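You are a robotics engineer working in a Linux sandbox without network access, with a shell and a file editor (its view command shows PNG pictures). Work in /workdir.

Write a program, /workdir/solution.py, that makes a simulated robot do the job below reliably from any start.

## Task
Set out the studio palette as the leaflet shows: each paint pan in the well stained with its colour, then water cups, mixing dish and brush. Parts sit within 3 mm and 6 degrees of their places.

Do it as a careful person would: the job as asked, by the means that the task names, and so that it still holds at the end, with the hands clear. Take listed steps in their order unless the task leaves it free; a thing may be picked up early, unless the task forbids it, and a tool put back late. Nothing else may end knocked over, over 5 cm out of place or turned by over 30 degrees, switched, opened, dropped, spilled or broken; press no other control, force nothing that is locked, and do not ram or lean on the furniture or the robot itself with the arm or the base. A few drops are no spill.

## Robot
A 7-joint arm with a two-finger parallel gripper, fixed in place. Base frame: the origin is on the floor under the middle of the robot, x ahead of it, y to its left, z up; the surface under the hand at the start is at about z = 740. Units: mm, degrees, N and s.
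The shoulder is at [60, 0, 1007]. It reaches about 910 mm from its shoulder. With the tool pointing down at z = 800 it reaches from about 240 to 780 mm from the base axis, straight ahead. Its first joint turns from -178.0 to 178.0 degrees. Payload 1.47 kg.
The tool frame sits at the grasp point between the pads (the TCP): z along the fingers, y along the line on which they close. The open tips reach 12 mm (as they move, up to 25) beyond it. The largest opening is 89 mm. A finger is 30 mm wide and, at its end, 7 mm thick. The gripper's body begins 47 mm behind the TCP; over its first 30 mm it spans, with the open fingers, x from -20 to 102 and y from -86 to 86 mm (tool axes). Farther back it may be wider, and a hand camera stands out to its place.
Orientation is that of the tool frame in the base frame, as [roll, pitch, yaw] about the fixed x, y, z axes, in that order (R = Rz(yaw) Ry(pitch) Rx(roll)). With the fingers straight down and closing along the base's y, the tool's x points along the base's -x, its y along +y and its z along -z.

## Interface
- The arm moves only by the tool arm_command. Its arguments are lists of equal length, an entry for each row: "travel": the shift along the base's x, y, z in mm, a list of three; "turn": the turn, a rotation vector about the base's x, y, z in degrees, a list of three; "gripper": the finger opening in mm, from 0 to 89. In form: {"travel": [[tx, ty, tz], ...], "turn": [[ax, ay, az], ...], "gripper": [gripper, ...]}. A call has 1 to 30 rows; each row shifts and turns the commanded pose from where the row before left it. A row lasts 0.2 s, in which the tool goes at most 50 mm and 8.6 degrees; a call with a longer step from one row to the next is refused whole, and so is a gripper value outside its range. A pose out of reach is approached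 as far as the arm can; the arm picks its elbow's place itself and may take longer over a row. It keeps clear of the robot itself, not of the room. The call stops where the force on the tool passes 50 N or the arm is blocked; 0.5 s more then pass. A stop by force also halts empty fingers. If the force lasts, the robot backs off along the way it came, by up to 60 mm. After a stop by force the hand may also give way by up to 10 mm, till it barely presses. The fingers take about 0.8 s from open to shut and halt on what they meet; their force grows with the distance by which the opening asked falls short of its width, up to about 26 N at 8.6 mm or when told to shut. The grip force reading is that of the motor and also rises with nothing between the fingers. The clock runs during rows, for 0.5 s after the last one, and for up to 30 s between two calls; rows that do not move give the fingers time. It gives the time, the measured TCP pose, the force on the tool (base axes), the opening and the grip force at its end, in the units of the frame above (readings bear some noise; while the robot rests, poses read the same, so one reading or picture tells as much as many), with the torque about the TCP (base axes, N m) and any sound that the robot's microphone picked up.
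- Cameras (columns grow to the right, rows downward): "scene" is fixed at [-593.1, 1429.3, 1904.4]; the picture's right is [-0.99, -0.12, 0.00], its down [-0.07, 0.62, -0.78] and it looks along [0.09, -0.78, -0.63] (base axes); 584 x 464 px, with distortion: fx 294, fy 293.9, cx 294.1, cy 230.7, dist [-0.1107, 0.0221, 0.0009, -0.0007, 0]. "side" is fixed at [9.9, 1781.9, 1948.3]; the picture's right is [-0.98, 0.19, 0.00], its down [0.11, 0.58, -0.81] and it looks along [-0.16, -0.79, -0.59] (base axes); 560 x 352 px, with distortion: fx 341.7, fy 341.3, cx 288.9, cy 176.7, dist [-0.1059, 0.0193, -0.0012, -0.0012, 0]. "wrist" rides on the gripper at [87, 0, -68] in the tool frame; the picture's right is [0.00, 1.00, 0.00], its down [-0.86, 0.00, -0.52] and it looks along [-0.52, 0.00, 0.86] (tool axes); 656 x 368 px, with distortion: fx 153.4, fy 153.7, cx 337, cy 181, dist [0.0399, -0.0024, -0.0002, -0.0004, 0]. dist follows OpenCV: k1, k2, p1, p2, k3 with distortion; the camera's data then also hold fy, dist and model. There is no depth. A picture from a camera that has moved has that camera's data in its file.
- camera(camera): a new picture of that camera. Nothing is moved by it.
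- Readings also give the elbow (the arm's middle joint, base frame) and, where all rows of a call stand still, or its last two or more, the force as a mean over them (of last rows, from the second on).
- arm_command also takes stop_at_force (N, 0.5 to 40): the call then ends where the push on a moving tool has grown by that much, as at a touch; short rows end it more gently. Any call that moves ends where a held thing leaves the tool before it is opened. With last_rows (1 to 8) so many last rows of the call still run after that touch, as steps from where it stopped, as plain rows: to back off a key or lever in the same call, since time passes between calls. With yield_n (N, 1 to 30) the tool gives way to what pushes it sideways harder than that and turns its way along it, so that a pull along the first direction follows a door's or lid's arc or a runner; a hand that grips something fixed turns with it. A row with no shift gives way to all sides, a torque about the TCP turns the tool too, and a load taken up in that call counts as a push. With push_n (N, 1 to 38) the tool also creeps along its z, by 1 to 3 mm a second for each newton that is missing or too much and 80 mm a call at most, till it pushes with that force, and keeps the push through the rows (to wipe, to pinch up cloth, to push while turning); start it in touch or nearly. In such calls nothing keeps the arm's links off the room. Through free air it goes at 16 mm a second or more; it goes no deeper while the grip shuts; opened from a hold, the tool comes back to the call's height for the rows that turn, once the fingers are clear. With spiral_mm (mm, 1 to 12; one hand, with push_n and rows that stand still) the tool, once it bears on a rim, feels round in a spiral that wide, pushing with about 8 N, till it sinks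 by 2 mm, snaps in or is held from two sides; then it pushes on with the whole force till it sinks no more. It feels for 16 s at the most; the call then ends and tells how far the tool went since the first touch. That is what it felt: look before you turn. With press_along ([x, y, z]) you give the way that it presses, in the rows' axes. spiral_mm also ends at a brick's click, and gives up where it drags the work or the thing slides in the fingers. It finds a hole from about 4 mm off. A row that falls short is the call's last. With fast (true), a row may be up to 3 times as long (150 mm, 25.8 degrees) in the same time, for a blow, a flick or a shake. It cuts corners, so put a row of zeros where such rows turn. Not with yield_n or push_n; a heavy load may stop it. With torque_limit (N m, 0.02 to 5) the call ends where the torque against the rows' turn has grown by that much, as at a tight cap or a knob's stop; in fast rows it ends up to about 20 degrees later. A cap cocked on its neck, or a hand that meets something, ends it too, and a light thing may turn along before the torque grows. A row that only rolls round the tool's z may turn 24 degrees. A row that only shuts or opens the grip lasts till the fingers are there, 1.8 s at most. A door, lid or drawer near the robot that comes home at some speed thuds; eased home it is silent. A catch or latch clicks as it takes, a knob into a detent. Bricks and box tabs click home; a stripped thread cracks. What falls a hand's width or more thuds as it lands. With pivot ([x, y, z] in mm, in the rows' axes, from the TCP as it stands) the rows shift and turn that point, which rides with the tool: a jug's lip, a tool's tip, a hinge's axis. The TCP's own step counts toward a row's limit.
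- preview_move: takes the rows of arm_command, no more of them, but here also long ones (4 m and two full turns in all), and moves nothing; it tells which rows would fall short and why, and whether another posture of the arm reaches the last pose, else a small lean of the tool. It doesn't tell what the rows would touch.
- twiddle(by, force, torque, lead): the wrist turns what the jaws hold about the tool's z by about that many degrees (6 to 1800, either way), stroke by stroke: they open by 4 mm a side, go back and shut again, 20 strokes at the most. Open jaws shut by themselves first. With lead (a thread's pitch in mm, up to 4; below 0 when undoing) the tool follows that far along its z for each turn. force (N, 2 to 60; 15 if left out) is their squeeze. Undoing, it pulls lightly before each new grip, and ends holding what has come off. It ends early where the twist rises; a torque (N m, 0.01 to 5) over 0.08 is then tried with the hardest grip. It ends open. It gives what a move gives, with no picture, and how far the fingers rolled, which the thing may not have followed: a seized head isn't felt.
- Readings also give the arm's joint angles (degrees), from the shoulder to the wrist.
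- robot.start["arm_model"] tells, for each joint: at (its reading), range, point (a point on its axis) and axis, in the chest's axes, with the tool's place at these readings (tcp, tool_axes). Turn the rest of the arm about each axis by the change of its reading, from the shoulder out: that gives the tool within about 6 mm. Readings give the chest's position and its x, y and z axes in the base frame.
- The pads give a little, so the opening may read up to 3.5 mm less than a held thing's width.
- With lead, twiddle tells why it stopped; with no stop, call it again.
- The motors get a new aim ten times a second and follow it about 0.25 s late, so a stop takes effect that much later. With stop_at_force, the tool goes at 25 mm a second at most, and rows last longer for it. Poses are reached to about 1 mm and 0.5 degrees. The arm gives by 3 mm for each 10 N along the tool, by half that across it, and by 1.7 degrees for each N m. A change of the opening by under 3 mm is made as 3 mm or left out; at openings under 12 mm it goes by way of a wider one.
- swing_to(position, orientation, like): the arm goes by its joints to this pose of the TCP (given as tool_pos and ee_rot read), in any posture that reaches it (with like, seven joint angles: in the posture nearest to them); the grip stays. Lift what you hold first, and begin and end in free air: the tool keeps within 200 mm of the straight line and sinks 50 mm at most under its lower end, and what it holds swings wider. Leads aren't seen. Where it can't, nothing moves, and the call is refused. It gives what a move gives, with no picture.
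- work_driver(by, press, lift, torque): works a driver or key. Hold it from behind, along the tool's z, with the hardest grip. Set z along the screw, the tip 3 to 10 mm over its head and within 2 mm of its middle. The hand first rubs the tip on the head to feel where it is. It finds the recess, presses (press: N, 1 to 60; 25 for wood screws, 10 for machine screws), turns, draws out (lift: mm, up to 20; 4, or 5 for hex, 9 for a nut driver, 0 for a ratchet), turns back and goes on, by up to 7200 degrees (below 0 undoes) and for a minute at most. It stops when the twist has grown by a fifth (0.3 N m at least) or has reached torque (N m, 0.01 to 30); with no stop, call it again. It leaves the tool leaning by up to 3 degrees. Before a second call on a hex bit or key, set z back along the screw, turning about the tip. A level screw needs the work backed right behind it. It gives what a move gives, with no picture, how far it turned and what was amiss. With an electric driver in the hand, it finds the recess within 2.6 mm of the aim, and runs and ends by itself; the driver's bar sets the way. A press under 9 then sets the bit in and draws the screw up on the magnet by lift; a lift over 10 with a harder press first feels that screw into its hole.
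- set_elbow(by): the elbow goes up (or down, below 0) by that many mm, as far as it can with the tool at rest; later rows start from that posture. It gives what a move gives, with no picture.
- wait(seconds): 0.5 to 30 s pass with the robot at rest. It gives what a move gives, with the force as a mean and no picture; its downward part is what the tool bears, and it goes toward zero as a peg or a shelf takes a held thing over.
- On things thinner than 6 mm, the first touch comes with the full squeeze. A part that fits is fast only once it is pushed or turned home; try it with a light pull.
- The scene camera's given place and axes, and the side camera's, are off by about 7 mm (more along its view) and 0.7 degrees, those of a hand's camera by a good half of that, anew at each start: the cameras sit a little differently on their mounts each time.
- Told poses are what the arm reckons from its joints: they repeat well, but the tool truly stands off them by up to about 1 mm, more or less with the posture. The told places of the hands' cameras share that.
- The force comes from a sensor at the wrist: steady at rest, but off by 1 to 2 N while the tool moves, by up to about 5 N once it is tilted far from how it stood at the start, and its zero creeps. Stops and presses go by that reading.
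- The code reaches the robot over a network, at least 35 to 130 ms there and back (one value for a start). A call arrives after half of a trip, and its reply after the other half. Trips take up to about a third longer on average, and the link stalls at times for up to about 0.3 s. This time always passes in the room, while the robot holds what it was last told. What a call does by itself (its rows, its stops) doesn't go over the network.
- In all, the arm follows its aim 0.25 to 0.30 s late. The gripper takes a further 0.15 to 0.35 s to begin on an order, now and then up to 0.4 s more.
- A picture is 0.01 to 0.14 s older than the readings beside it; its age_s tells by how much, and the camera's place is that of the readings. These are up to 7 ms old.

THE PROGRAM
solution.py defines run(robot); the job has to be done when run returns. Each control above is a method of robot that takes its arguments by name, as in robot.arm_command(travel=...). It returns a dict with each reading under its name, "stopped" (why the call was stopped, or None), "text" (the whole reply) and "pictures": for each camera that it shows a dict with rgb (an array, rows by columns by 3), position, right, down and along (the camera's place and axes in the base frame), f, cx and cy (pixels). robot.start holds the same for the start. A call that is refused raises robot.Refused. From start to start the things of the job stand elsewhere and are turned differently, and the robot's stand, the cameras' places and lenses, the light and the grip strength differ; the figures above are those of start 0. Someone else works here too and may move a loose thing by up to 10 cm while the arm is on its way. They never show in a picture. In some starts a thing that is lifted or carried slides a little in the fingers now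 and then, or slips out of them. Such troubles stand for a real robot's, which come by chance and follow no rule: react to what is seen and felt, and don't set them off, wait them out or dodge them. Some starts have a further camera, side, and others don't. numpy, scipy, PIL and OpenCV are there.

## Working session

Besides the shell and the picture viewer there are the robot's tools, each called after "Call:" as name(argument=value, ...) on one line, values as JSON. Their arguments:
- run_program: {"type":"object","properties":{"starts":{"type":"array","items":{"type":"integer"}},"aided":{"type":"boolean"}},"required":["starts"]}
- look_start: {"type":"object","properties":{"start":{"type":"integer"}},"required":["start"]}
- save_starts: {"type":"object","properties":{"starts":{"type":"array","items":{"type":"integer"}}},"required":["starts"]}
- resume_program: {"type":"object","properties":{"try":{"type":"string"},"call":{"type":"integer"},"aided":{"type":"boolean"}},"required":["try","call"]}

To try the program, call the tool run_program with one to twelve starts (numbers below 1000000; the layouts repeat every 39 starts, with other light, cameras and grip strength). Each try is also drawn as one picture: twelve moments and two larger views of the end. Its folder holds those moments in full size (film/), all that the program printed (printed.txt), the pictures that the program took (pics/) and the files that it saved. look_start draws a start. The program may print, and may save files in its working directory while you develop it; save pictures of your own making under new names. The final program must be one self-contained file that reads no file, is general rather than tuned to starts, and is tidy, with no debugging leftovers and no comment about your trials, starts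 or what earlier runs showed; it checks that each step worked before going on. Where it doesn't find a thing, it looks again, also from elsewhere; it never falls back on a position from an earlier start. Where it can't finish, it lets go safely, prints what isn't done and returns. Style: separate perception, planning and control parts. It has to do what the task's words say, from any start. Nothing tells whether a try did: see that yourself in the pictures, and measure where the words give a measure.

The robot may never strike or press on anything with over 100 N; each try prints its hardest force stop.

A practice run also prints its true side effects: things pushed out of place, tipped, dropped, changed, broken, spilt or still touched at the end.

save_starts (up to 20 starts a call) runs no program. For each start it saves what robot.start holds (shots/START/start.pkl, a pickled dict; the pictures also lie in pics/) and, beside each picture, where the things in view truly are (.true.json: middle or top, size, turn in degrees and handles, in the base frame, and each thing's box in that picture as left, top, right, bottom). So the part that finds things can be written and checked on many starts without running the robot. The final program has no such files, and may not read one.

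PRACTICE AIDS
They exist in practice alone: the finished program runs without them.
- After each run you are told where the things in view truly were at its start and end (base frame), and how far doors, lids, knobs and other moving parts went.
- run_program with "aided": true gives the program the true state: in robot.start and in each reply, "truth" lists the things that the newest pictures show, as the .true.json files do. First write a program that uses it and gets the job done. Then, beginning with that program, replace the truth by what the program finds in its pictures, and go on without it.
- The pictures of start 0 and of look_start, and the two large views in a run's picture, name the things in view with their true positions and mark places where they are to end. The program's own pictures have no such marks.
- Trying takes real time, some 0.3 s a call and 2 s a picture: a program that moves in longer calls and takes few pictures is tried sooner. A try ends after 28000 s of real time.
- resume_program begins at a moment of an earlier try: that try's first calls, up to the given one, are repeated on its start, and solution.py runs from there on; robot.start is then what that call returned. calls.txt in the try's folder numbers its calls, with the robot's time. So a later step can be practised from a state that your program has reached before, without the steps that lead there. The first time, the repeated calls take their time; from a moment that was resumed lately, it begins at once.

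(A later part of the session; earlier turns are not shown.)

```bash
cd /workdir && wc -l src/*.py && cat src/30_parts.py
```

```text
    91 src/00_head.py
    87 src/10_shapes.py
   199 src/15_solids.py
   294 src/20_view.py
   144 src/25_ground.py
   444 src/30_parts.py
   138 src/40_kinematics.py
   206 src/50_grips.py
   144 src/60_arm.py
    78 src/65_hand.py
   433 src/70_job.py
  2258 total
# =============================================================================
# Perception: the parts
# =============================================================================

TURNED_OVER = pose(rotation=turn(Y * 180))
BUSY = 0.045
WALL_SHADE = 0.36
SURE = {PAINTED_PAN: 0.35, PALE_PAN: 0.24, WHITE_PAN: 0.3, CUP: 0.3, DISH: 0.33, BRUSH: 0.4}
FAINT = np.array([0.06, 0.14, 0.14])


class Part:
    """A part as it was last seen."""

    def __init__(self, shape, where, score=0.0):
        self.shape, self.pose, self.score = shape, where, score

    @property
    def centre(self):
        return self.pose[:3, 3]

    @property
    def tilt(self):
        return angle_between(self.pose[:3, 2], Z)

    def pieces(self):
        """Points on each of the part's convex pieces."""
        return [carry(self.pose, piece) for piece in self.shape.pieces]

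    def overlaps(self, other):
        """Whether the two reach well into each other."""
        if np.linalg.norm(self.centre - other.centre) > self.shape.radius + other.shape.radius:
            return False
        for a, b in ((self, other), (other, self)):
            inside = carry(inverse(a.pose) @ b.pose, np.vstack([b.shape.skin, 0.5 * b.shape.skin]))
            if (np.abs(inside) < a.shape.half * 0.75).all(1).mean() > 0.02:
                return True
        return False


def at_home(name, palette):
    return Part(SHAPES[name], palette @ HOMES[name])


def line_responses(before, middle, after, far_before, far_after):
    """How much tones sampled across a line look like a ridge, a step and an edge."""
    pale, left, right = middle[..., 3], far_before[..., 3], far_after[..., 3]
    ridge = np.minimum(pale - (left + right) / 2, 3 * (pale - np.maximum(left, right)))
    change = after - before
    return ridge, change[..., 3], np.sqrt((change[..., 0] ** 2 + change[..., 1] ** 2 + change[..., 2] ** 2) / 3)


def saturated(response, faint):
    response = np.maximum(response - faint / 4, 0)
    return response / (response + faint)


def part_marks(view, shape, where, reach):
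    """Where a picture shows a part's lines: points, pixels, directions, weights, strengths."""
    weights = shape.weights_from(carry(inverse(where), view.eye), where[2, :3])
    index = np.nonzero(weights)[0]
    if not len(index):
        return None
    points, axes = carry(where, shape.points[index]), where[:3, :3].T
    pixels, across = crossings(view, points, shape.along[index] @ axes, shape.toward[index] @ axes)
    good = view.shows(pixels + 2 * across) & view.shows(pixels - 2 * across)
    index, pixels, across = index[good], pixels[good], across[good]
    if not len(index):
        return None
    offsets = np.arange(-reach - 2.5, reach + 2.6, 0.5)
    tones = sample(view.tone, pixels[:, None] + across[:, None] * offsets[:, None])
    responses = line_responses(tones[:, 2:-6], tones[:, 4:-4], tones[:, 6:-2], tones[:, :-8], tones[:, 8:])
    looks, offsets = shape.looks[index], offsets[4:-4]
    nearness = 1 - 0.4 * (offsets / (reach + 0.5)) ** 2
    offset, height = best_peaks(np.choose(looks[:, None], responses) * nearness, offsets)
    return (shape.points[index], pixels + across * offset[:, None], across, weights[index],
            saturated(height, FAINT[looks]))


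LOOSE, LEVEL = (8, 8, 8, 20, 20, 20), (8, 8, 0, 0, 0, 20)


def fit_part(shape, where, views, spread=LOOSE, reaches=(4, 3, 2, 1.5), frame=None):
    """Fits a part's pose to pictures; it may shift and turn by spread along a frame's axes."""
    hub = pose(where[:3, 3], None if frame is None else frame[:3, :3])
    local, values = inverse(hub) @ where, np.zeros(6)
    score = 0.0
    for reach in reaches:
        marks = [(v, part_marks(v, shape, where, reach)) for v in views]
        marks = [(v, *m) for v, m in marks if m is not None]
        if not marks:
            break
        weights, strengths = (np.concatenate([m[k] for m in marks]) for k in (4, 5))

        def residuals(trial):
            moved = nudged(hub, trial) @ local
            return np.concatenate([((v.project(carry(moved, points)) - seen) * across).sum(1)
                                   for v, points, seen, across, _, _ in marks])

        values, misfit = solve(residuals, values, spread, 0.4 + reach / 4,
                               weights * strengths / (4 * shape.grain))
        where = nudged(hub, values) @ local
        met = weights * strengths / (1 + (misfit / 0.9) ** 4)
        score = float(met.sum() / (weights.sum() + 30))
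    return Part(shape, where, score)


def best_views(views, point, count, slanting=False):
    """The nearest views that show the surroundings of a point, from above or from aslant."""
    around = point + ring(25, 0, 8)[0]
    merits = []
    for view in views:
        steep = max(unit(view.eye - point)[2], 0)
        angle = steep * (1.08 - steep ** 2) if slanting else steep ** 0.5
        merits.append(view.shows(view.project(around)).mean() ** 3 * angle / np.linalg.norm(view.eye - point))
    return [views[i] for i in np.argsort(merits)[::-1][:count] if merits[i] > 0.3 * max(merits) > 0]


class Patch:
    """A piece of a picture as a camera facing it would see it, with maps of its lines."""

    WAYS = 16

    def __init__(self, view, centre, grain, half):
        sight = unit(centre - view.eye)
        right = unit(np.cross(sight, Y))
        self.axes = np.array([right, np.cross(sight, right), sight]).T
        self.eye, self.half, self.size = view.eye, half, 2 * half + 1
        self.zoom = np.linalg.norm(centre - view.eye) / grain
        fine = (np.arange(2 * self.size) - self.size + 0.5) * grain / 2
        pixels = view.project(centre + fine[None, :, None] * right + fine[:, None, None] * self.axes[:, 1])
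        tone = cv2.resize(sample(view.tone, pixels), None, fx=0.5, fy=0.5, interpolation=cv2.INTER_AREA)
        self.seen = cv2.erode(view.shows(pixels[::2, ::2]).astype(np.uint8), np.ones((3, 3), np.uint8))
        maps = []
        for way in ring(1, 0, self.WAYS)[0][:self.WAYS // 2, :2]:
            before, after, far_before, far_after = (
                cv2.warpAffine(tone, np.c_[np.eye(2), -way * d], tone.shape[:2], borderMode=cv2.BORDER_REPLICATE)
                for d in (-1, 1, -1.7, 1.7))
            maps.append(line_responses(before, tone, after, far_before, far_after))
        maps = np.array(maps).swapaxes(0, 1)
        maps = np.concatenate([maps, maps * np.float32([1, -1, 1])[:, None, None, None]], 1)
        maps -= 0.6 * np.roll(np.where([[[[0]]], [[[1]]], [[[0]]]], np.abs(maps), np.maximum(maps, 0)), self.WAYS // 4, 1)
        maps = saturated(maps, np.float32(FAINT)[:, None, None, None])
        maps = np.where(self.seen, maps * 255, 50).astype(np.uint8).reshape(-1, self.size)
        self.maps = cv2.dilate(maps, cv2.getStructuringElement(cv2.MORPH_CROSS, (3, 3))).ravel()

    def project(self, points):
        local = (points - self.eye) @ self.axes
        return local[..., :2] / local[..., 2:] * self.zoom

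    def _flat(self, pixels):
        pixels = np.round(pixels).astype(np.int32)
        return pixels[..., 0] + pixels[..., 1] * self.size

    def scores(self, shape, rotations, centres, count=36):
        """How well a shape shows in each rotation at each of that rotation's centres."""
        middle = centres.mean(1)
        weights = shape.weights_from(np.einsum("hi,hij->hj", self.eye - middle, rotations), rotations[:, 2])
        rows = np.arange(len(weights))[:, None]
        shares = (weights + 1e-6).cumsum(1)
        chosen = np.searchsorted((shares / shares[:, -1:] + rows).ravel(), rows + (np.arange(count) + 0.5) / count)
        chosen %= weights.shape[1]
        points, along, toward = (v[chosen] @ rotations.transpose(0, 2, 1)
                                 for v in (shape.points, shape.along, shape.toward))
        pixels, across = crossings(self, points + middle[:, None], along, toward)
        way = np.round(np.arctan2(across[..., 1], across[..., 0]) / (2 * np.pi) * self.WAYS) % self.WAYS
        lines = ((shape.looks[chosen] * self.WAYS + way).astype(np.int32) * self.size ** 2
                 + self._flat(pixels - self.project(middle)[:, None]))
        cells = lines[..., None] + self._flat(self.project(centres) + self.half)[:, None]
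        return self.maps.take(cells, mode="clip").sum(1, dtype=np.uint16) / (255 * count)


def resting_turns(shape, downhill, rests):
    """The rotations in which a part may lie, also leaning over a step."""
    step = min(10.0, 190 * shape.grain / shape.radius)
    level = [[turn(Z * angle) @ rest for angle in np.arange(0, period or 1, step)]
             for rest, period in shape.rests[:rests]]
    rotations = sum(level, [])
    if downhill is not None and shape is BRUSH:
        rotations += [r @ turn(Y * lean) for r in level[0] for lean in (-9, 9)]
    elif downhill is not None and shape is DISH:
        rotations += [turn(axis * 10) @ r for axis in ring(1, 0, 6)[0] for r in level[0]]
    elif downhill is not None and shape is CUP:
        rotations += [turn(axis * lean) for lean in (15, 30, 45) for axis in ring(1, 0, 8 + lean // 5)[0]]
        rotations += [r @ turn(Y * lean) for r in level[1][::2] for lean in (-18, 18)]
    elif downhill is not None:
        for lean, aside in ((16, -35), (16, 35), (26, 0), (36, -25), (36, 25)):
            rotations += [turn(turn(Z * aside) @ np.cross(Z, downhill) * lean) @ r for r in level[0]]
    return np.array(rotations)


def guesses(shape, patches, spot, ground, rests):
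    """The few best poses of a shape within the tile round a spot."""
    step = 1.6 * shape.grain
    spots = level_grid(pose(spot, ground.frame[:3, :3]), [-7.5 * step] * 2, [8 * step] * 2, 0, step)
    spots = spots.reshape(-1, 3)
    rotations = resting_turns(shape, ground.downhill(spot, 30 * shape.grain), rests)
    centres = np.repeat(spots[None], len(rotations), 0)
    centres[..., 2] = ground.rest_heights(shape, rotations, spots)
    if shape is BRUSH:
        rotations, centres = np.vstack([rotations] * 2), np.vstack([centres, centres + Z * CRADLE_HEIGHT])
    scores = np.mean([patch.scores(shape, rotations, centres) for patch in patches], 0)
    found = []
    for index in np.argsort(-scores.max(1))[:25]:
        where = pose(centres[index, scores[index].argmax()], rotations[index])
        if all(angle_between(where[:3, 2], other.pose[:3, 2]) > 28
               or np.linalg.norm(where[:3, 3] - other.centre) > 15 for other in found):
            found.append(Part(shape, where, scores[index].max()))
    return [part for part in found[:3] if part.score > max(0.25, found[0].score - 0.1)]


def search(shapes, views, ground, low, high, thorough=True):
    """Parts of these shapes (of one grain) within a box of the ground's frame, the best first.

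    A search that is not thorough leaves out the palette and the rarer ways of lying.
    """
    grain, radius = shapes[0].grain, max(shape.radius for shape in shapes)
    tile = 16 * 1.6 * grain
    counts = np.ceil(np.subtract(high, low) / tile - 1e-6)
    first = np.add(low, high) / 2 - (counts - 1) * tile / 2
    rough = []
    for spot in level_grid(ground.frame, first, first + (counts - 0.5) * tile, 0, tile).reshape(-1, 3):
        spot[2] = ground.height(spot) + 10
        if ground.height(spot, ground.tall) > spot[2] + 40 or (not thorough and ground.is_on_palette(spot, -5)):
            continue
        near = best_views(views, spot, 3, shapes[0] is CUP)
        around = spot + level_grid(np.eye(4), (-tile / 2,) * 2, (tile / 2 + 1,) * 2, 0, tile / 4)
        if near and np.min([pick(v.busy, v.project(around)) for v in near[:2]], 0).max() > BUSY:
            patches = [Patch(v, spot, grain, int((radius + tile * 0.75) / grain) + 4) for v in near]
            rough += [part for shape in shapes for part in guesses(shape, patches, spot, ground, 5 if thorough else 3)]
    rough.sort(key=lambda part: -part.score)
    fitted = []
    for i, part in enumerate(rough):
        rivals = [other.score for other in rough[:i] if other.shape is part.shape
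                  and np.linalg.norm(other.centre - part.centre) < 0.7 * radius]
        if len(rivals) < 4 and max(rivals, default=0) < part.score + 0.12:
            fitted.append(fit_part(part.shape, part.pose, best_views(views, part.centre, 4, part.shape is CUP)))
    return sorted(fitted, key=lambda part: -part.score)


def wall_colours(pan, views, ground, heights, least=0.0):
    """For each wall of a pan that shows so many pixels high: which way it faces and its colours at some heights."""
    along = np.linspace(-0.3, 0.3, 5)[None, :, None]
    for view in best_views(views, pan.centre, 5):
        for out, run in ((X, Y), (-X, Y), (Y, X), (-Y, X)):
            points = carry(pan.pose, (out / 2 + along * run) * PAN_SIZE + Z * np.reshape(heights, (-1, 1, 1)))
            colours, seen = view.flattened(points)
            normal, sight = pan.pose[:3, :3] @ out, view.eye - points[0, 2]
            facing = normal @ unit(sight)
            if facing > 0.25 and seen.mean() > 0.7 and facing * PAN_SIZE[2] * view.focal[0] > least * np.linalg.norm(sight):
                yield normal, np.median(colours, 1) / ground.light(view)


def lit_colour(pan, views, ground):
    """The colour of a pan's paint where it is well lit and free of glare, or None."""
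    colours = [np.median(rows, 0) for normal, rows in wall_colours(pan, views, ground, (1.7, 2.7, 3.7))
               if normal[2] > 0.6]
    top = level_grid(pan.pose, (-6.5, -11), (7, 12), PAN_SIZE[2] / 2, 5.5)
    for view in best_views(views, pan.centre, 5):
        colour, seen = view.flattened(top)
        if pan.tilt < 53 and pan.pose[:3, 2] @ unit(view.eye - pan.centre) > 0.35 and seen.mean() > 0.7:
            colours.append(np.median(colour[seen], 0) / ground.light(view))
    colours.sort(key=lambda colour: colour.min() / colour.max())
    return np.median(colours[:(len(colours) + 1) // 2], 0) if colours else None


def colour_misfits(colour, scatter=1.0):
    """How far a colour is from each paint, in units of the usual scatter."""
    off = np.log(colour + 20) - np.log(np.array([well[3] for well in PAN_WELLS.values()]) + 20.0)
    shade = off.mean(1)
    misfits = np.hypot(np.linalg.norm(off - shade[:, None], axis=1) / 0.08, shade / 0.16) / scatter
    return dict(zip(PAN_WELLS, misfits))


def paint_misfits(pan, views, ground):
    """How far a pan's paint is from each named one, or None; face down it shows only its shaded band."""
    if pan.tilt < 135:
        colour = lit_colour(pan, views, ground)
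        return None if colour is None else colour_misfits(colour)
    colours = [colour for _, rows in wall_colours(pan, views, ground, (1.5, 3.5), 5.5) for colour in rows]
    return colour_misfits(np.mean(sorted(colours, key=min)[:2], 0) / WALL_SHADE, 1.6) if colours else None


def looks_white(misfits):
    return misfits["white"] < min(misfits.values()) + 1


def naming_cost(misfits, name):
    """How much speaks against a name: its paint's misfit, and more where another suits better."""
    return 0.6 * misfits[name] + 1.5 * (misfits[name] - min(misfits.values()))


def distinct(parts, others=()):
    """Those of the parts, the best first, that reach into no better one and none of the others."""
    kept = []
    for part in parts:
        if not any(part.overlaps(other) for other in [*kept, *others]):
            kept.append(part)
    return kept


def mouth_shade(cup, views, ground):
    """How bright a cup's open end looks, or None if no picture shows it."""
    disc = carry(cup.pose, ring(10, CUP_HEIGHT / 2, 12)[0])[None]
    shades = []
    for view in views:
        colours, seen = view.flattened(disc)
        if unit(view.eye - disc[0, 0]) @ cup.pose[:3, 2] > 0.3 and seen.all():
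            shades.append(np.median(colours[0] / ground.light(view)))
    return np.mean(shades) if shades else None


def steeliness(cup, views, ground):
    """From 0.3 to 1: how much the wall of a cup on the palette looks like steel, not like paint or palette."""
    if not ground.is_on_palette(cup.centre, 10):
        return 1.0
    wall = np.vstack([ring(CUP_RADIUS, z, 24)[0] for z in (-11, -4, 4, 11)])
    points, out = carry(cup.pose, wall), unit(wall * (1, 1, 0)) @ cup.pose[:3, :3].T
    around = level_grid(pose(cup.centre * (1, 1, 0)), (-70, -70), (71, 71), ground.palette[2, 3], 7)
    steel = []
    for view in best_views(views, cup.centre, 4, True):
        colours, seen = view.flattened(around)
        white = colours[seen & ground.is_on_palette(around, -3)].mean(-1)
        white = np.percentile(white, 65) if len(white) > 30 else np.inf
        colours, seen = view.flattened(points[None])
        colours = colours[seen & ((unit(view.eye - points) * out).sum(1) > 0.25)] / ground.cast
        steel += list((colours.mean(1) < 0.8 * white) & (np.ptp(colours, axis=1) < 12 + 0.25 * colours.max(1)))
    return float(np.interp(np.mean(steel), (0.4, 0.7), (0.3, 1.0))) if len(steel) > 10 else 0.7


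def laid_down(shape, where, ground):
    """A pose moved up or down till the part meets the floor, if that is but a little way."""
    gap = ground.rest_heights(shape, where[None, :3, :3], where[None, :3, 3])[0, 0] - where[2, 3]
    return shifted(where, Z * gap) if abs(gap) < 6 else where


def settled(part, views, ground):
    """The part laid exactly on a face, if it seems to rest on one on level ground."""
    for rest, _ in part.shape.rests:
        ups = [rest[2], rest[2] * (-1, -1, 1)]
        if part.shape.is_round:
            ups = [unit(part.pose[2, :3] * (1, 1, 0)) * np.hypot(*rest[2, :2]) + Z * rest[2, 2]]
        for up in ups:
            up = part.pose[:3, :3] @ up
            if angle_between(up, Z) < 7:
                rotation = Rotation.align_vectors([Z], [up])[0].as_matrix() @ part.pose[:3, :3]
                height = ground.rest_heights(part.shape, rotation[None], part.centre[None])[0, 0]
                level = fit_part(part.shape, pose((*part.centre[:2], height), rotation), views, LEVEL)
                is_long = part.shape.radius > 40
                if abs(height - part.centre[2]) < 4.5 and level.score > (0.9 if is_long else 0.6) * part.score:
                    return level
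    return part


def merit(part, views, ground):
    """A fit's score, weighed by how the part lies and what its faces look like."""
    floor = ground.rest_heights(part.shape, part.pose[None, :3, :3], part.centre + ring(3, 0, 6)[0]).min()
    score = part.score * np.interp(floor - part.centre[2], (1.5, 3.5), (1.0, 0.6))
    if part.shape is CUP:
        score *= steeliness(part, views, ground)
        shade = mouth_shade(part, views, ground) if abs(part.tilt - 90) < 25 else None
        if shade is not None:
            return score * np.interp(shade, (35, 65), (1.25, 0.6))
    if part.shape in (PAINTED_PAN, PALE_PAN) and part.tilt > 135:
        foot = paint_misfits(Part(part.shape, part.pose @ TURNED_OVER), views, ground)
        return score * (1.0 if foot is None else 1.3 if looks_white(foot) else 0.3)
    return score * np.interp(part.tilt, (100, 112, 160, 170), (1.0, 0.7, 0.7, 0.9))


def best_reading(shape, fits, views, ground):
    """The pose that suits a shape best, starting from rival fits of one part, also turned over."""
    views = best_views(views, fits[0].centre, 4, shape is CUP)
    starts = [fit.pose for fit in fits[:4]]
    if shape is not DISH:
        starts += [laid_down(shape, start @ TURNED_OVER, ground) for start in starts[:2]]
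    readings = [settled(fit_part(shape, start, views), views, ground) for start in starts]
    return max(readings, key=lambda reading: merit(reading, views, ground))


def pan_costs(pan, views, ground):
    """How much speaks against each name for a pan. One that looks white may be another lying face down."""
    upright = Part(pan.shape, pan.pose @ TURNED_OVER) if pan.tilt > 135 else pan
    misfits = paint_misfits(upright, views, ground)
    costs = {name: naming_cost(misfits, name) if misfits else 4.0 for name in PAN_WELLS}
    if misfits and upright.tilt < 45 and looks_white(misfits):
        turned = fit_part(PAINTED_PAN, laid_down(pan.shape, upright.pose @ TURNED_OVER, ground), views)
        band = paint_misfits(turned, views, ground)
        for name in PAN_WELLS if turned.score > 0.35 else ():
            cost = naming_cost(band, name) if band else 3.0
            costs[name] = costs[name] + np.clip(cost - 3, 0, 6) if name == "white" else min(costs[name], 1 + cost / 2)
    return costs


def name_pans(fits, names, views, ground, others):
    """Tells by their paint which of the fitted pans are the named ones."""
    pans = distinct([fit for fit in fits if fit.score > 0.3], others)
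    cost = np.full((len(names), len(pans) + len(names)), 6.0)
    for j, pan in enumerate(pans):
        costs = pan_costs(pan, best_views(views, pan.centre, 5), ground)
        cost[:, j] = [min(costs[name] + 14 * max(0.0, 0.55 - pan.score), 7) for name in names]
    named = {}
    for i, j in zip(*linear_sum_assignment(cost)):
        if j < len(pans) and cost[i, j] < 6:
            rivals = [fit for fit in fits if np.linalg.norm(fit.centre - pans[j].centre) < 12]
            named[names[i]] = best_reading(SHAPES[names[i]], rivals, views, ground)
    return named


def candidates(name, views, ground, low, high, others, count=1, thorough=True):
    """What may be the named part within a box of the ground's frame, the likeliest first."""
    shape = SHAPES[name]
    if shape.kind == "pan":
        fits = search([PAINTED_PAN, WHITE_PAN], views, ground, low, high, thorough)
        return list(name_pans(fits, [name], views, ground, others).values())
    fits = [fit for fit in search([shape], views, ground, low, high, thorough) if fit.score > 0.6 * SURE[shape]]
    fits.sort(key=lambda fit: -merit(fit, views, ground))
    return [best_reading(shape, [fit for fit in fits if np.linalg.norm(fit.centre - best.centre) < 12], views, ground)
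            for best in distinct(fits, others)[:count]]


def confirmed(name, part, views, ground):
    """The part fitted anew if the pictures still show it about where it was, or None."""
    found, sure = best_reading(part.shape, [part], views, ground), SURE[part.shape]
    if name in PAN_WELLS and pan_costs(found, views, ground)[name] > 8:
        return None
    if name in CUPS:
        sure /= steeliness(found, views, ground)
    elif found.tilt > 135:
        sure *= 0.7
    shift = np.linalg.norm(found.centre - part.centre)
    seen_twice = part.score > sure and shift < 2.5 and angle_between(found.pose[:3, 2], part.pose[:3, 2]) < 8
    return found if shift < 8 and found.score > sure + (-0.05 if seen_twice else 0.05) else None


def off_home(name, part, palette):
    """How far a part is from its place: level distance, height and angle; the forks centre the brush."""
    home = palette @ HOMES[name]
    shift = (part.centre - home[:3, 3]) @ palette[:3, :3] * (1, 0.5 if part.shape is BRUSH else 1, 1)
    angle = angle_between(part.pose[:3, 2], home[:3, 2])
    if not part.shape.is_round:
        angle = np.hypot(angle, wrap(bearing(part.pose[:3, 0]) - bearing(home[:3, 0]), 180))
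    return np.array([np.linalg.norm(shift[:2]), abs(shift[2]), angle])
```

```bash
cd /workdir && cat src/70_job.py
```

```text
# =============================================================================
# The job
# =============================================================================

TOLERANCE = np.array([2.1, 3.0, 5.5])
ATTEMPTS, SURVEYS = 10, 8


class Job:
    """Finds the things and sets them out one by one."""

    def __init__(self, robot):
        self.robot = robot
        self.arm = Arm(robot)
        self.hand = Hand(self.arm)
        self.kinematics = self.arm.kinematics
        self.ground = None
        self.parts, self.placed, self.dropped = {}, set(), set()
        self.cradle, self.fixtures = [], []
        self.surveys = 0

    # Looking ---------------------------------------------------------------

    def others(self, *names):
        return [part for name, part in self.parts.items() if name not in names]

    def room(self, name=None):
        """The room for handling the named part, or for moving about among all of them."""
        return Room(self.ground, self.others(name), self.cradle + self.fixtures, 14.0 * bool(self.dropped))

    def look_at(self, room, point, distance, heading, lean):
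        """A picture of a point, from as near to the wished side as the arm and the room allow."""
        if self.hand.held is None:
            self.arm.grip = OPEN
        changes = sorted(itertools.product((0, -25, 25, -50, 50, -90, 90), (0, 12, -12, 25, 40)),
                         key=lambda change: abs(change[0]) / 2 + abs(change[1]))
        tries = 0
        for aside, more in changes:
            tool = viewpoint(point, distance, heading + aside, lean + more, room.cruise)
            if tries < 3 and room.is_open(tool, OPEN) and self.kinematics.posture(tool) is not None:
                tries += 1
                if self.arm.travel(tool, room):
                    return [self.arm.look()]
        return []

    def spot_the_palette(self):
        """A picture that shows the palette and its rough pose; the hand turns about to find it."""
        arm, start = self.arm, self.arm.raised(self.arm.tool, TABLE_GUESS + 300)
        for angle in (None, 0, 35, -35, 70, -70, 105, -105):
            if angle is not None and not arm.swing(pose(turn(Z * angle) @ (420, 0, start[2, 3]), hand_axes(angle, 15))):
                continue
            view = arm.look()
            palette, score = spot_palette(view)
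            if score > 0.45:
                palette, share = calibrate([view], palette, arm.mount)
                if share > 0.5:
                    return view, palette
        raise Trouble("the palette is not in sight")

    def find_palette(self):
        """Measures the palette and the camera's mount from several sides and by a light touch."""
        arm = self.arm
        view, palette = self.spot_the_palette()
        views, room = [view], Room(Ground(palette))
        for distance, aside, lean in ((230, 0, 20), (190, 60, 35), (170, 110, 0), (190, -50, 30),
                                      (160, -110, -5), (150, 0, 50), (150, -60, -15)):
            views += self.look_at(room, palette[:3, 3], distance, self.kinematics.azimuth(palette[:3, 3]) + aside, lean)
            palette, share = calibrate(views, palette, arm.mount)
        if share < 0.5:
            raise Trouble("the palette could not be measured")
        spots = [carry(palette, (x, -90, tip_reach(0))) for x in (-130, 130)]
        spot = min(spots, key=lambda s: abs(np.linalg.norm(s[:2]) - 480))
        touch = pose(spot, hand_axes(self.kinematics.azimuth(spot)))
        arm.grip = 0.0
        if arm.travel(shifted(touch, Z * 8), room) and not arm.feel(shifted(touch, -Z * 4), 1.0, 2):
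            arm.follow([arm.aim])
            if abs(arm.tool[2, 3] - spot[2]) < 3.5:
                palette = calibrate(views, shifted(palette, Z * (arm.tool[2, 3] - spot[2])), arm.mount, True)[0]
        arm.move(shifted(arm.aim, Z * 40))
        self.ground = Ground(palette)
        return views

    def palette_in(self, view, hidden=()):
        """The palette's pose as a close picture shows it, or None; notes it if the palette has slid."""
        view = view.without(hidden)
        palette, share = palette_nearby(view, self.ground.palette, self.placed)
        if share < 0.65:
            rival = palette_nearby(view, self.ground.palette, self.placed, far=True)
            palette, share = rival if rival[1] > share + 0.1 else (palette, share)
        if share < 0.5:
            return None
        if np.abs(difference(self.ground.palette, palette) * (1, 1, 1, 1, 1, 2)).max() > 1:
            self.lay_palette(palette)
        return palette

    def lay_palette(self, palette):
        self.ground.lay_palette(palette, self.placed)
        self.parts.update({name: at_home(name, palette) for name in self.placed})

    def find_palette_again(self):
        """Looks from high above for a palette that is not where it was."""
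        centre = self.ground.palette[:3, 3]
        for aside in (0, 50, -50):
            for view in self.look_at(self.room(), centre, 260, self.kinematics.azimuth(centre) + aside, 10):
                rough = spot_palette(view, centre[2])[0]
                palette, share = palette_nearby(view, rough, self.placed, far=True)
                if share > 0.5:
                    return self.lay_palette(palette)
        raise Trouble("the palette is not in sight")

    def survey(self, views=()):
        """Looks all round the palette, each time from other sides, and takes stock of the loose parts."""
        palette, room, views = self.ground.palette, self.room(), list(views)
        twist = (0, 40, -40)[self.surveys % 3]
        for x, y, aside, lean in SURVEY:
            point = carry(palette, (x, y, 0))
            views += self.look_at(room, point, 190, self.kinematics.azimuth(point) + aside + twist, lean)
        self.ground = Ground(palette, views)
        earlier, self.parts = self.parts, {}
        self.lay_palette(palette)
        self.take_stock(views, self.surveys > 0)
        self.find_cups(views, [earlier[cup] for cup in CUPS if cup in earlier])
        for name, part in earlier.items():
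            if name not in self.parts and distinct([part], self.others()):
                self.parts[name] = part
        self.surveys += 1
        self.note_cradle()

    def take_stock(self, views, thorough):
        """Finds dish, brush and pans in pictures of the whole mat."""
        ground = self.ground
        low, high = ground.surroundings()
        for name, box in (("mixing dish", (low + 30, high - 30)), ("brush", ((-80, 110), (80, 180))),
                          ("brush", (low + 30, high - 30))):
            if name not in self.parts:
                found = candidates(name, views, ground, *box, self.others())
                self.parts.update({name: part for part in found if part.score > SURE[part.shape]})
        missing = [name for name in PAN_WELLS if name not in self.parts]
        if missing:
            fits = search([PAINTED_PAN, WHITE_PAN], views, ground, low, high, thorough)
            self.parts.update(name_pans(fits, missing, views, ground, self.others()))

    def find_cups(self, views, earlier):
        """A cup shows little from afar, so each likely spot is looked at closely."""
        missing = [name for name in CUPS if name not in self.parts]
        guesses = missing and candidates(CUPS[0], views, self.ground, *self.ground.surroundings(), self.others(),
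                                         6, self.surveys > 0)
        for guess in distinct(earlier + guesses):
            if missing and distinct([guess], self.others()):
                cup = self.look_closely(missing[0], guess)[0]
                if cup and distinct([cup], self.others()):
                    self.parts[missing.pop(0)] = cup

    def note_cradle(self):
        """A brush that lies above the mat is on its cradle, which stays behind."""
        brush = self.parts.get("brush")
        if brush and not self.cradle and not self.ground.is_on_palette(brush.centre):
            if brush.centre[2] - self.ground.height(brush.centre) > BRUSH_RADIUS + 5:
                axes = pose(brush.centre, turn(Z * bearing(brush.pose[:3, 2])))
                self.cradle = [carry(axes, corners((x - 5, -14, -10), (x + 5, 14, 6))) for x in (-FORK_X, FORK_X)]

    def inspect(self, part, distance=135):
        """Close pictures of a part from two sides, or three if it does not lie flat."""
        room, heading = self.room(), self.kinematics.azimuth(part.centre)
        sides = [(heading + aside, 0) for aside in (-50, 50)]
        if part.shape is not BRUSH and part.tilt > 135:
            sides = [(heading + aside, -10) for aside in (-75, 0, 75)]
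        elif part.shape is not BRUSH and part.tilt > 45:
            axis = heading + wrap(bearing(part.pose[:3, 2]) - heading, 180)
            sign = -1 if axis > heading else 1
            sides = [(axis + sign * aside, lean) for aside, lean in ((15, -8), (90, 20), (165, -8))]
        elif distance > 135 or (part.shape is not BRUSH and part.tilt > 6):
            sides = [(heading + aside, lean) for aside, lean in ((-85, 0), (0, 15), (85, 0))]
        if self.kinematics.spin(self.arm.tool) > 0:
            sides.reverse()
        distance += 0.6 * (part.shape.radius - 25)
        return [view for side in sides for view in self.look_at(room, part.centre, distance, *side)]

    def nearby(self, name, views, point, reach, count=1):
        spot = self.ground.local(point)[:2]
        return views and candidates(name, views, self.ground, spot - reach, spot + reach, self.others(name), count)

    def look_closely(self, name, guess):
        """The named part if it lies about as guessed, or None, and close pictures of the spot."""
        views = self.inspect(guess)
        part = confirmed(name, guess, views, self.ground) if views else None
        if part and abs(part.tilt - guess.tilt) < 30:
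            return part, views
        for other in self.nearby(name, views, guess.centre, 16):
            views = self.inspect(other) + views
            return confirmed(name, other, views, self.ground), views
        return None, views

    def seek(self, name, guess):
        """The same for a part that may have been moved, or have bounced, some way off."""
        part, views = self.look_closely(name, guess)
        for distance in () if part else (200, 240):
            views = self.inspect(Part(PAINTED_PAN, pose(guess.centre)), distance)
            for other in self.nearby(name, views, guess.centre, 128, 3):
                part, views = self.look_closely(name, other)
                if part:
                    return part, views
        return part, views

    def find(self, name):
        """Where the named part is now, and close pictures of it; looks ever more widely."""
        for again in (False, True, True):
            if again and self.surveys < SURVEYS:
                self.survey()
            if name in self.parts:
                part, views = self.seek(name, self.parts[name])
                if part:
                    self.parts[name] = part = Part(part.shape, levelled(part), part.score)
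                    return part, views
                del self.parts[name]
        raise Lost("it was not found")

    def aligned(self, views, hidden=()):
        """Those of the pictures that show the palette, freed by it of the arm's small errors."""
        seen = [(view, self.palette_in(view, hidden)) for view in views]
        return [view.aligned(palette, self.ground.palette) for view, palette in seen if palette is not None]

    def sits_right(self, name, views):
        """Whether aligned pictures show the named part seated in its place."""
        palette, shape = self.ground.palette, SHAPES[name]
        views = [view.without(self.others(name)) for view in views] if shape is DISH else views
        part = fit_part(shape, palette @ HOMES[name], views, LEVEL)
        if len(views) > 1:
            askew = fit_part(shape, palette @ HOMES[name], views)
            part = askew if askew.score > 1.25 * part.score else part
        return part.score > 0.7 * SURE[shape] and (off_home(name, part, palette) < TOLERANCE).all()

    def is_home(self, name, views):
        """Whether a part that has just been seen or let go is in its place."""
        part = self.parts[name]
        return ((off_home(name, part, self.ground.palette) < TOLERANCE + (3, 2, 3)).all()
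                and self.sits_right(name, self.aligned(views, [part])))

    # Handling --------------------------------------------------------------

    def pick(self, name, part, views, aside=False):
        """Picks a part up by the best plan that the arm can carry out, after a last look."""
        arm, room = self.arm, self.room(name)
        for plan in Planner(self.kinematics, room).plans(name, part, aside):
            tool = part.pose @ plan.grip
            arm.grip = plan.width + plan.slack
            if not arm.travel(backed(tool, HOVER), room, [backed(tool, HOVER / 2), tool, shifted(tool, Z * 40)]):
                continue
            view = arm.look()
            last = fit_part(part.shape, part.pose, [view], LEVEL)
            if last.score < 0.5 * part.score or np.linalg.norm(last.centre - part.centre) > 3:
                raise Trouble("the part has moved")
            part = fit_part(part.shape, part.pose, [view, view, *views[:3]], (2, 2, 0.1, 0.1, 0.1, 3))
            self.hand.take(part, plan.grip, plan.width)
            return plan
        return None

    def carry_to(self, name, tool, height):
        """Brings the held part to a height above a pose of the hand."""
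        arrived = self.arm.travel(shifted(tool, Z * height), self.room(name), [tool])
        self.hand.check_hold()
        if not arrived:
            raise Trouble("the place is out of reach")

    def line_up(self, name, home, height):
        """Holds the part so high over its place; gives the hand's pose that will seat it."""
        arm, hand = self.arm, self.hand
        for _ in range(4):
            over = shifted(self.ground.palette @ home @ inverse(hand.held), Z * height)
            if np.abs(difference(arm.aim, over)).max() > 12:
                self.carry_to(name, shifted(over, -Z * height), height)
            view = hand.look()
            hand.check_hold()
            palette = self.palette_in(view, [hand.part()])
            if palette is None:
                self.find_palette_again()
                continue
            seated = palette @ home @ inverse(hand.held)
            change = np.abs(difference(arm.aim, shifted(seated, Z * height))).max()
            if change <= 12:
                arm.move(shifted(seated, Z * height))
            if change < 3:
                return seated
        raise Trouble("the part could not be lined up")

    def put_home(self, name, plan):
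        """Lines the held part up over its place, lowers it in and lets go."""
        arm, hand = self.arm, self.hand
        height = WELL_DEPTH + 8
        for attempt in range(3):
            seated = self.line_up(name, plan.home, height)
            short = hand.lower(seated)
            if short > 4.2 and attempt == 2 and hand.shape is not BRUSH:
                short = hand.jiggle(seated)
            hand.check_hold()
            if short < 4.2:
                self.parts[name] = hand.let_go(Z)
                return
            arm.move(shifted(seated, Z * height))
        raise Trouble("the part does not go in")

    def set_down(self, name, tool):
        """Sets the held part down on the mat, for a new grip."""
        arm, hand = self.arm, self.hand
        self.carry_to(name, tool, 30)
        arm.feel(shifted(tool, -Z * 5), 1.5, 3, 12)
        if arm.tool[2, 3] - tool[2, 3] > 9 and hand.is_holding():
            self.fixtures.append(hand.part().centre + corners((-35, -35, -10), (35, 35, 5)))
            raise Trouble("something lies on that spot")
        part = hand.let_go(-arm.tool[:3, 2])
        self.parts[name] = Part(part.shape, self.as_it_falls(part))

    def as_it_falls(self, part):
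        """The pose in which a part that is let go will probably come to lie."""
        rotation = part.pose[:3, :3]
        if part.shape is not BRUSH and part.tilt < 45:
            rotation = Rotation.align_vectors([Z], [rotation[:, 2]])[0].as_matrix() @ rotation
        return pose((*part.centre[:2], self.ground.rest_heights(part.shape, rotation[None], part.centre[None])[0, 0]),
                    rotation)

    def free_the_hand(self, name):
        """After a mishap: sets down what the fingers still hold and notes where the part may be."""
        arm, hand = self.arm, self.hand
        if hand.held is None:
            return
        if hand.is_holding():
            ends = Planner(self.kinematics, self.room(name)).set_downs(hand.part(), inverse(hand.held), hand.width)
            for cost, tool, _ in sorted(ends, key=lambda end: end[0])[:3]:
                with contextlib.suppress(Trouble):
                    if cost < np.inf and hand.is_holding():
                        return self.set_down(name, tool)
        if hand.is_holding():
            arm.feel(shifted(arm.tool, -Z * 150), 3, 3)
        part = hand.let_go(Z)
        self.parts[name] = Part(part.shape, self.as_it_falls(part))
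        self.dropped.add(name)

    def loose_near(self, part, name):
        """The gaps between a part and the loose ones other than the named."""
        points = np.vstack(part.pieces())[::3, None, :2]
        return {other: np.linalg.norm(points - np.vstack(loose.pieces())[::3, :2], axis=2).min()
                for other, loose in self.parts.items() if other != name and other not in self.placed}

    def clear_the_way(self, name, part, gap):
        """Moves aside the nearest loose thing within a gap of a part; tells whether there was one."""
        gaps = self.loose_near(part, name)
        for other in sorted((other for other in gaps if gaps[other] < gap), key=gaps.get)[:2]:
            try:
                plan = self.pick(other, *self.find(other), aside=True)
                if plan:
                    self.set_down(other, plan.release)
                    return True
            except Lost:
                continue
            finally:
                self.free_the_hand(other)
        return False

    def bring_home(self, name):
        """One go at a part; tells whether it is then in its place."""
        self.clear_the_way(name, at_home(name, self.ground.palette), 12)
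        part, views = self.find(name)
        if self.is_home(name, views):
            return True
        plan = self.pick(name, part, views)
        if plan is None:
            if not self.clear_the_way(name, part, 55):
                raise Trouble("there is no way to grip it")
        elif plan.home is None:
            self.set_down(name, plan.release)
        else:
            self.put_home(name, plan)
            return self.is_home(name, [self.arm.look()])
        return False

    def set_out(self, name):
        """Brings one part to its place, in as many goes as that takes."""
        self.placed.discard(name)
        self.lay_palette(self.ground.palette)
        for _ in range(ATTEMPTS):
            try:
                if self.bring_home(name):
                    self.placed.add(name)
                    self.dropped.discard(name)
                    return self.lay_palette(self.ground.palette)
            except Lost:
                return
            except Trouble:
                self.free_the_hand(name)

    def doubtful(self):
        """Those placed parts that pictures of the whole palette do not show in their places."""
        palette, room = self.ground.palette, self.room()
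        views = []
        for x, y, aside in ((-70, -50, -50), (-70, 50, 50), (70, 50, -50), (70, -50, 50)):
            point = carry(palette, (x, y, 0))
            views += self.look_at(room, point, 160, self.kinematics.azimuth(point) + aside, 5)
        if len(self.aligned(views)) < 2:
            self.find_palette_again()
        views = self.aligned(views)
        return [name for name in HOMES if name in self.placed and not self.sits_right(
            name, best_views(views, self.parts[name].centre, 3, SHAPES[name] is CUP))]

    def work(self):
        self.survey(self.find_palette())
        if len(self.parts) < len(HOMES):
            self.survey()
        for stage in STAGES:
            for name in stage:
                self.set_out(name)
            for name in self.doubtful() + [name for name in stage if name not in self.placed]:
                self.set_out(name)

    def withdraw(self):
        self.arm.move(self.arm.raised(self.arm.aim, TABLE_GUESS + 150))
        self.arm.set_grip(OPEN)


# Points of the palette's frame to look at: x, y, the camera's turn from outward and the hand's lean.
SURVEY = ((-170, -130, 0, 15), (-350, -130, -40, 15), (-350, 0, 40, 10), (-330, 150, -30, 15), (-170, 150, 30, 25),
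          (0, 150, -20, 30), (170, 150, 40, 25), (220, 120, -70, 10), (350, 150, 0, 15), (340, 110, 70, 5),
          (370, 0, -40, 10), (210, 0, 30, 10), (350, -140, 40, 15), (180, -140, -30, 15), (0, -150, 20, 15))


def run(robot):
    job = Job(robot)
    try:
        job.work()
    except Trouble as trouble:
        print(f"Stopped: {trouble}.")
    job.withdraw()
    undone = [name + " pan" * (name in PAN_WELLS) for name in HOMES if name not in job.placed]
    print("Not set out: " + ", ".join(undone) + "." if undone else "The palette is set out.")
```

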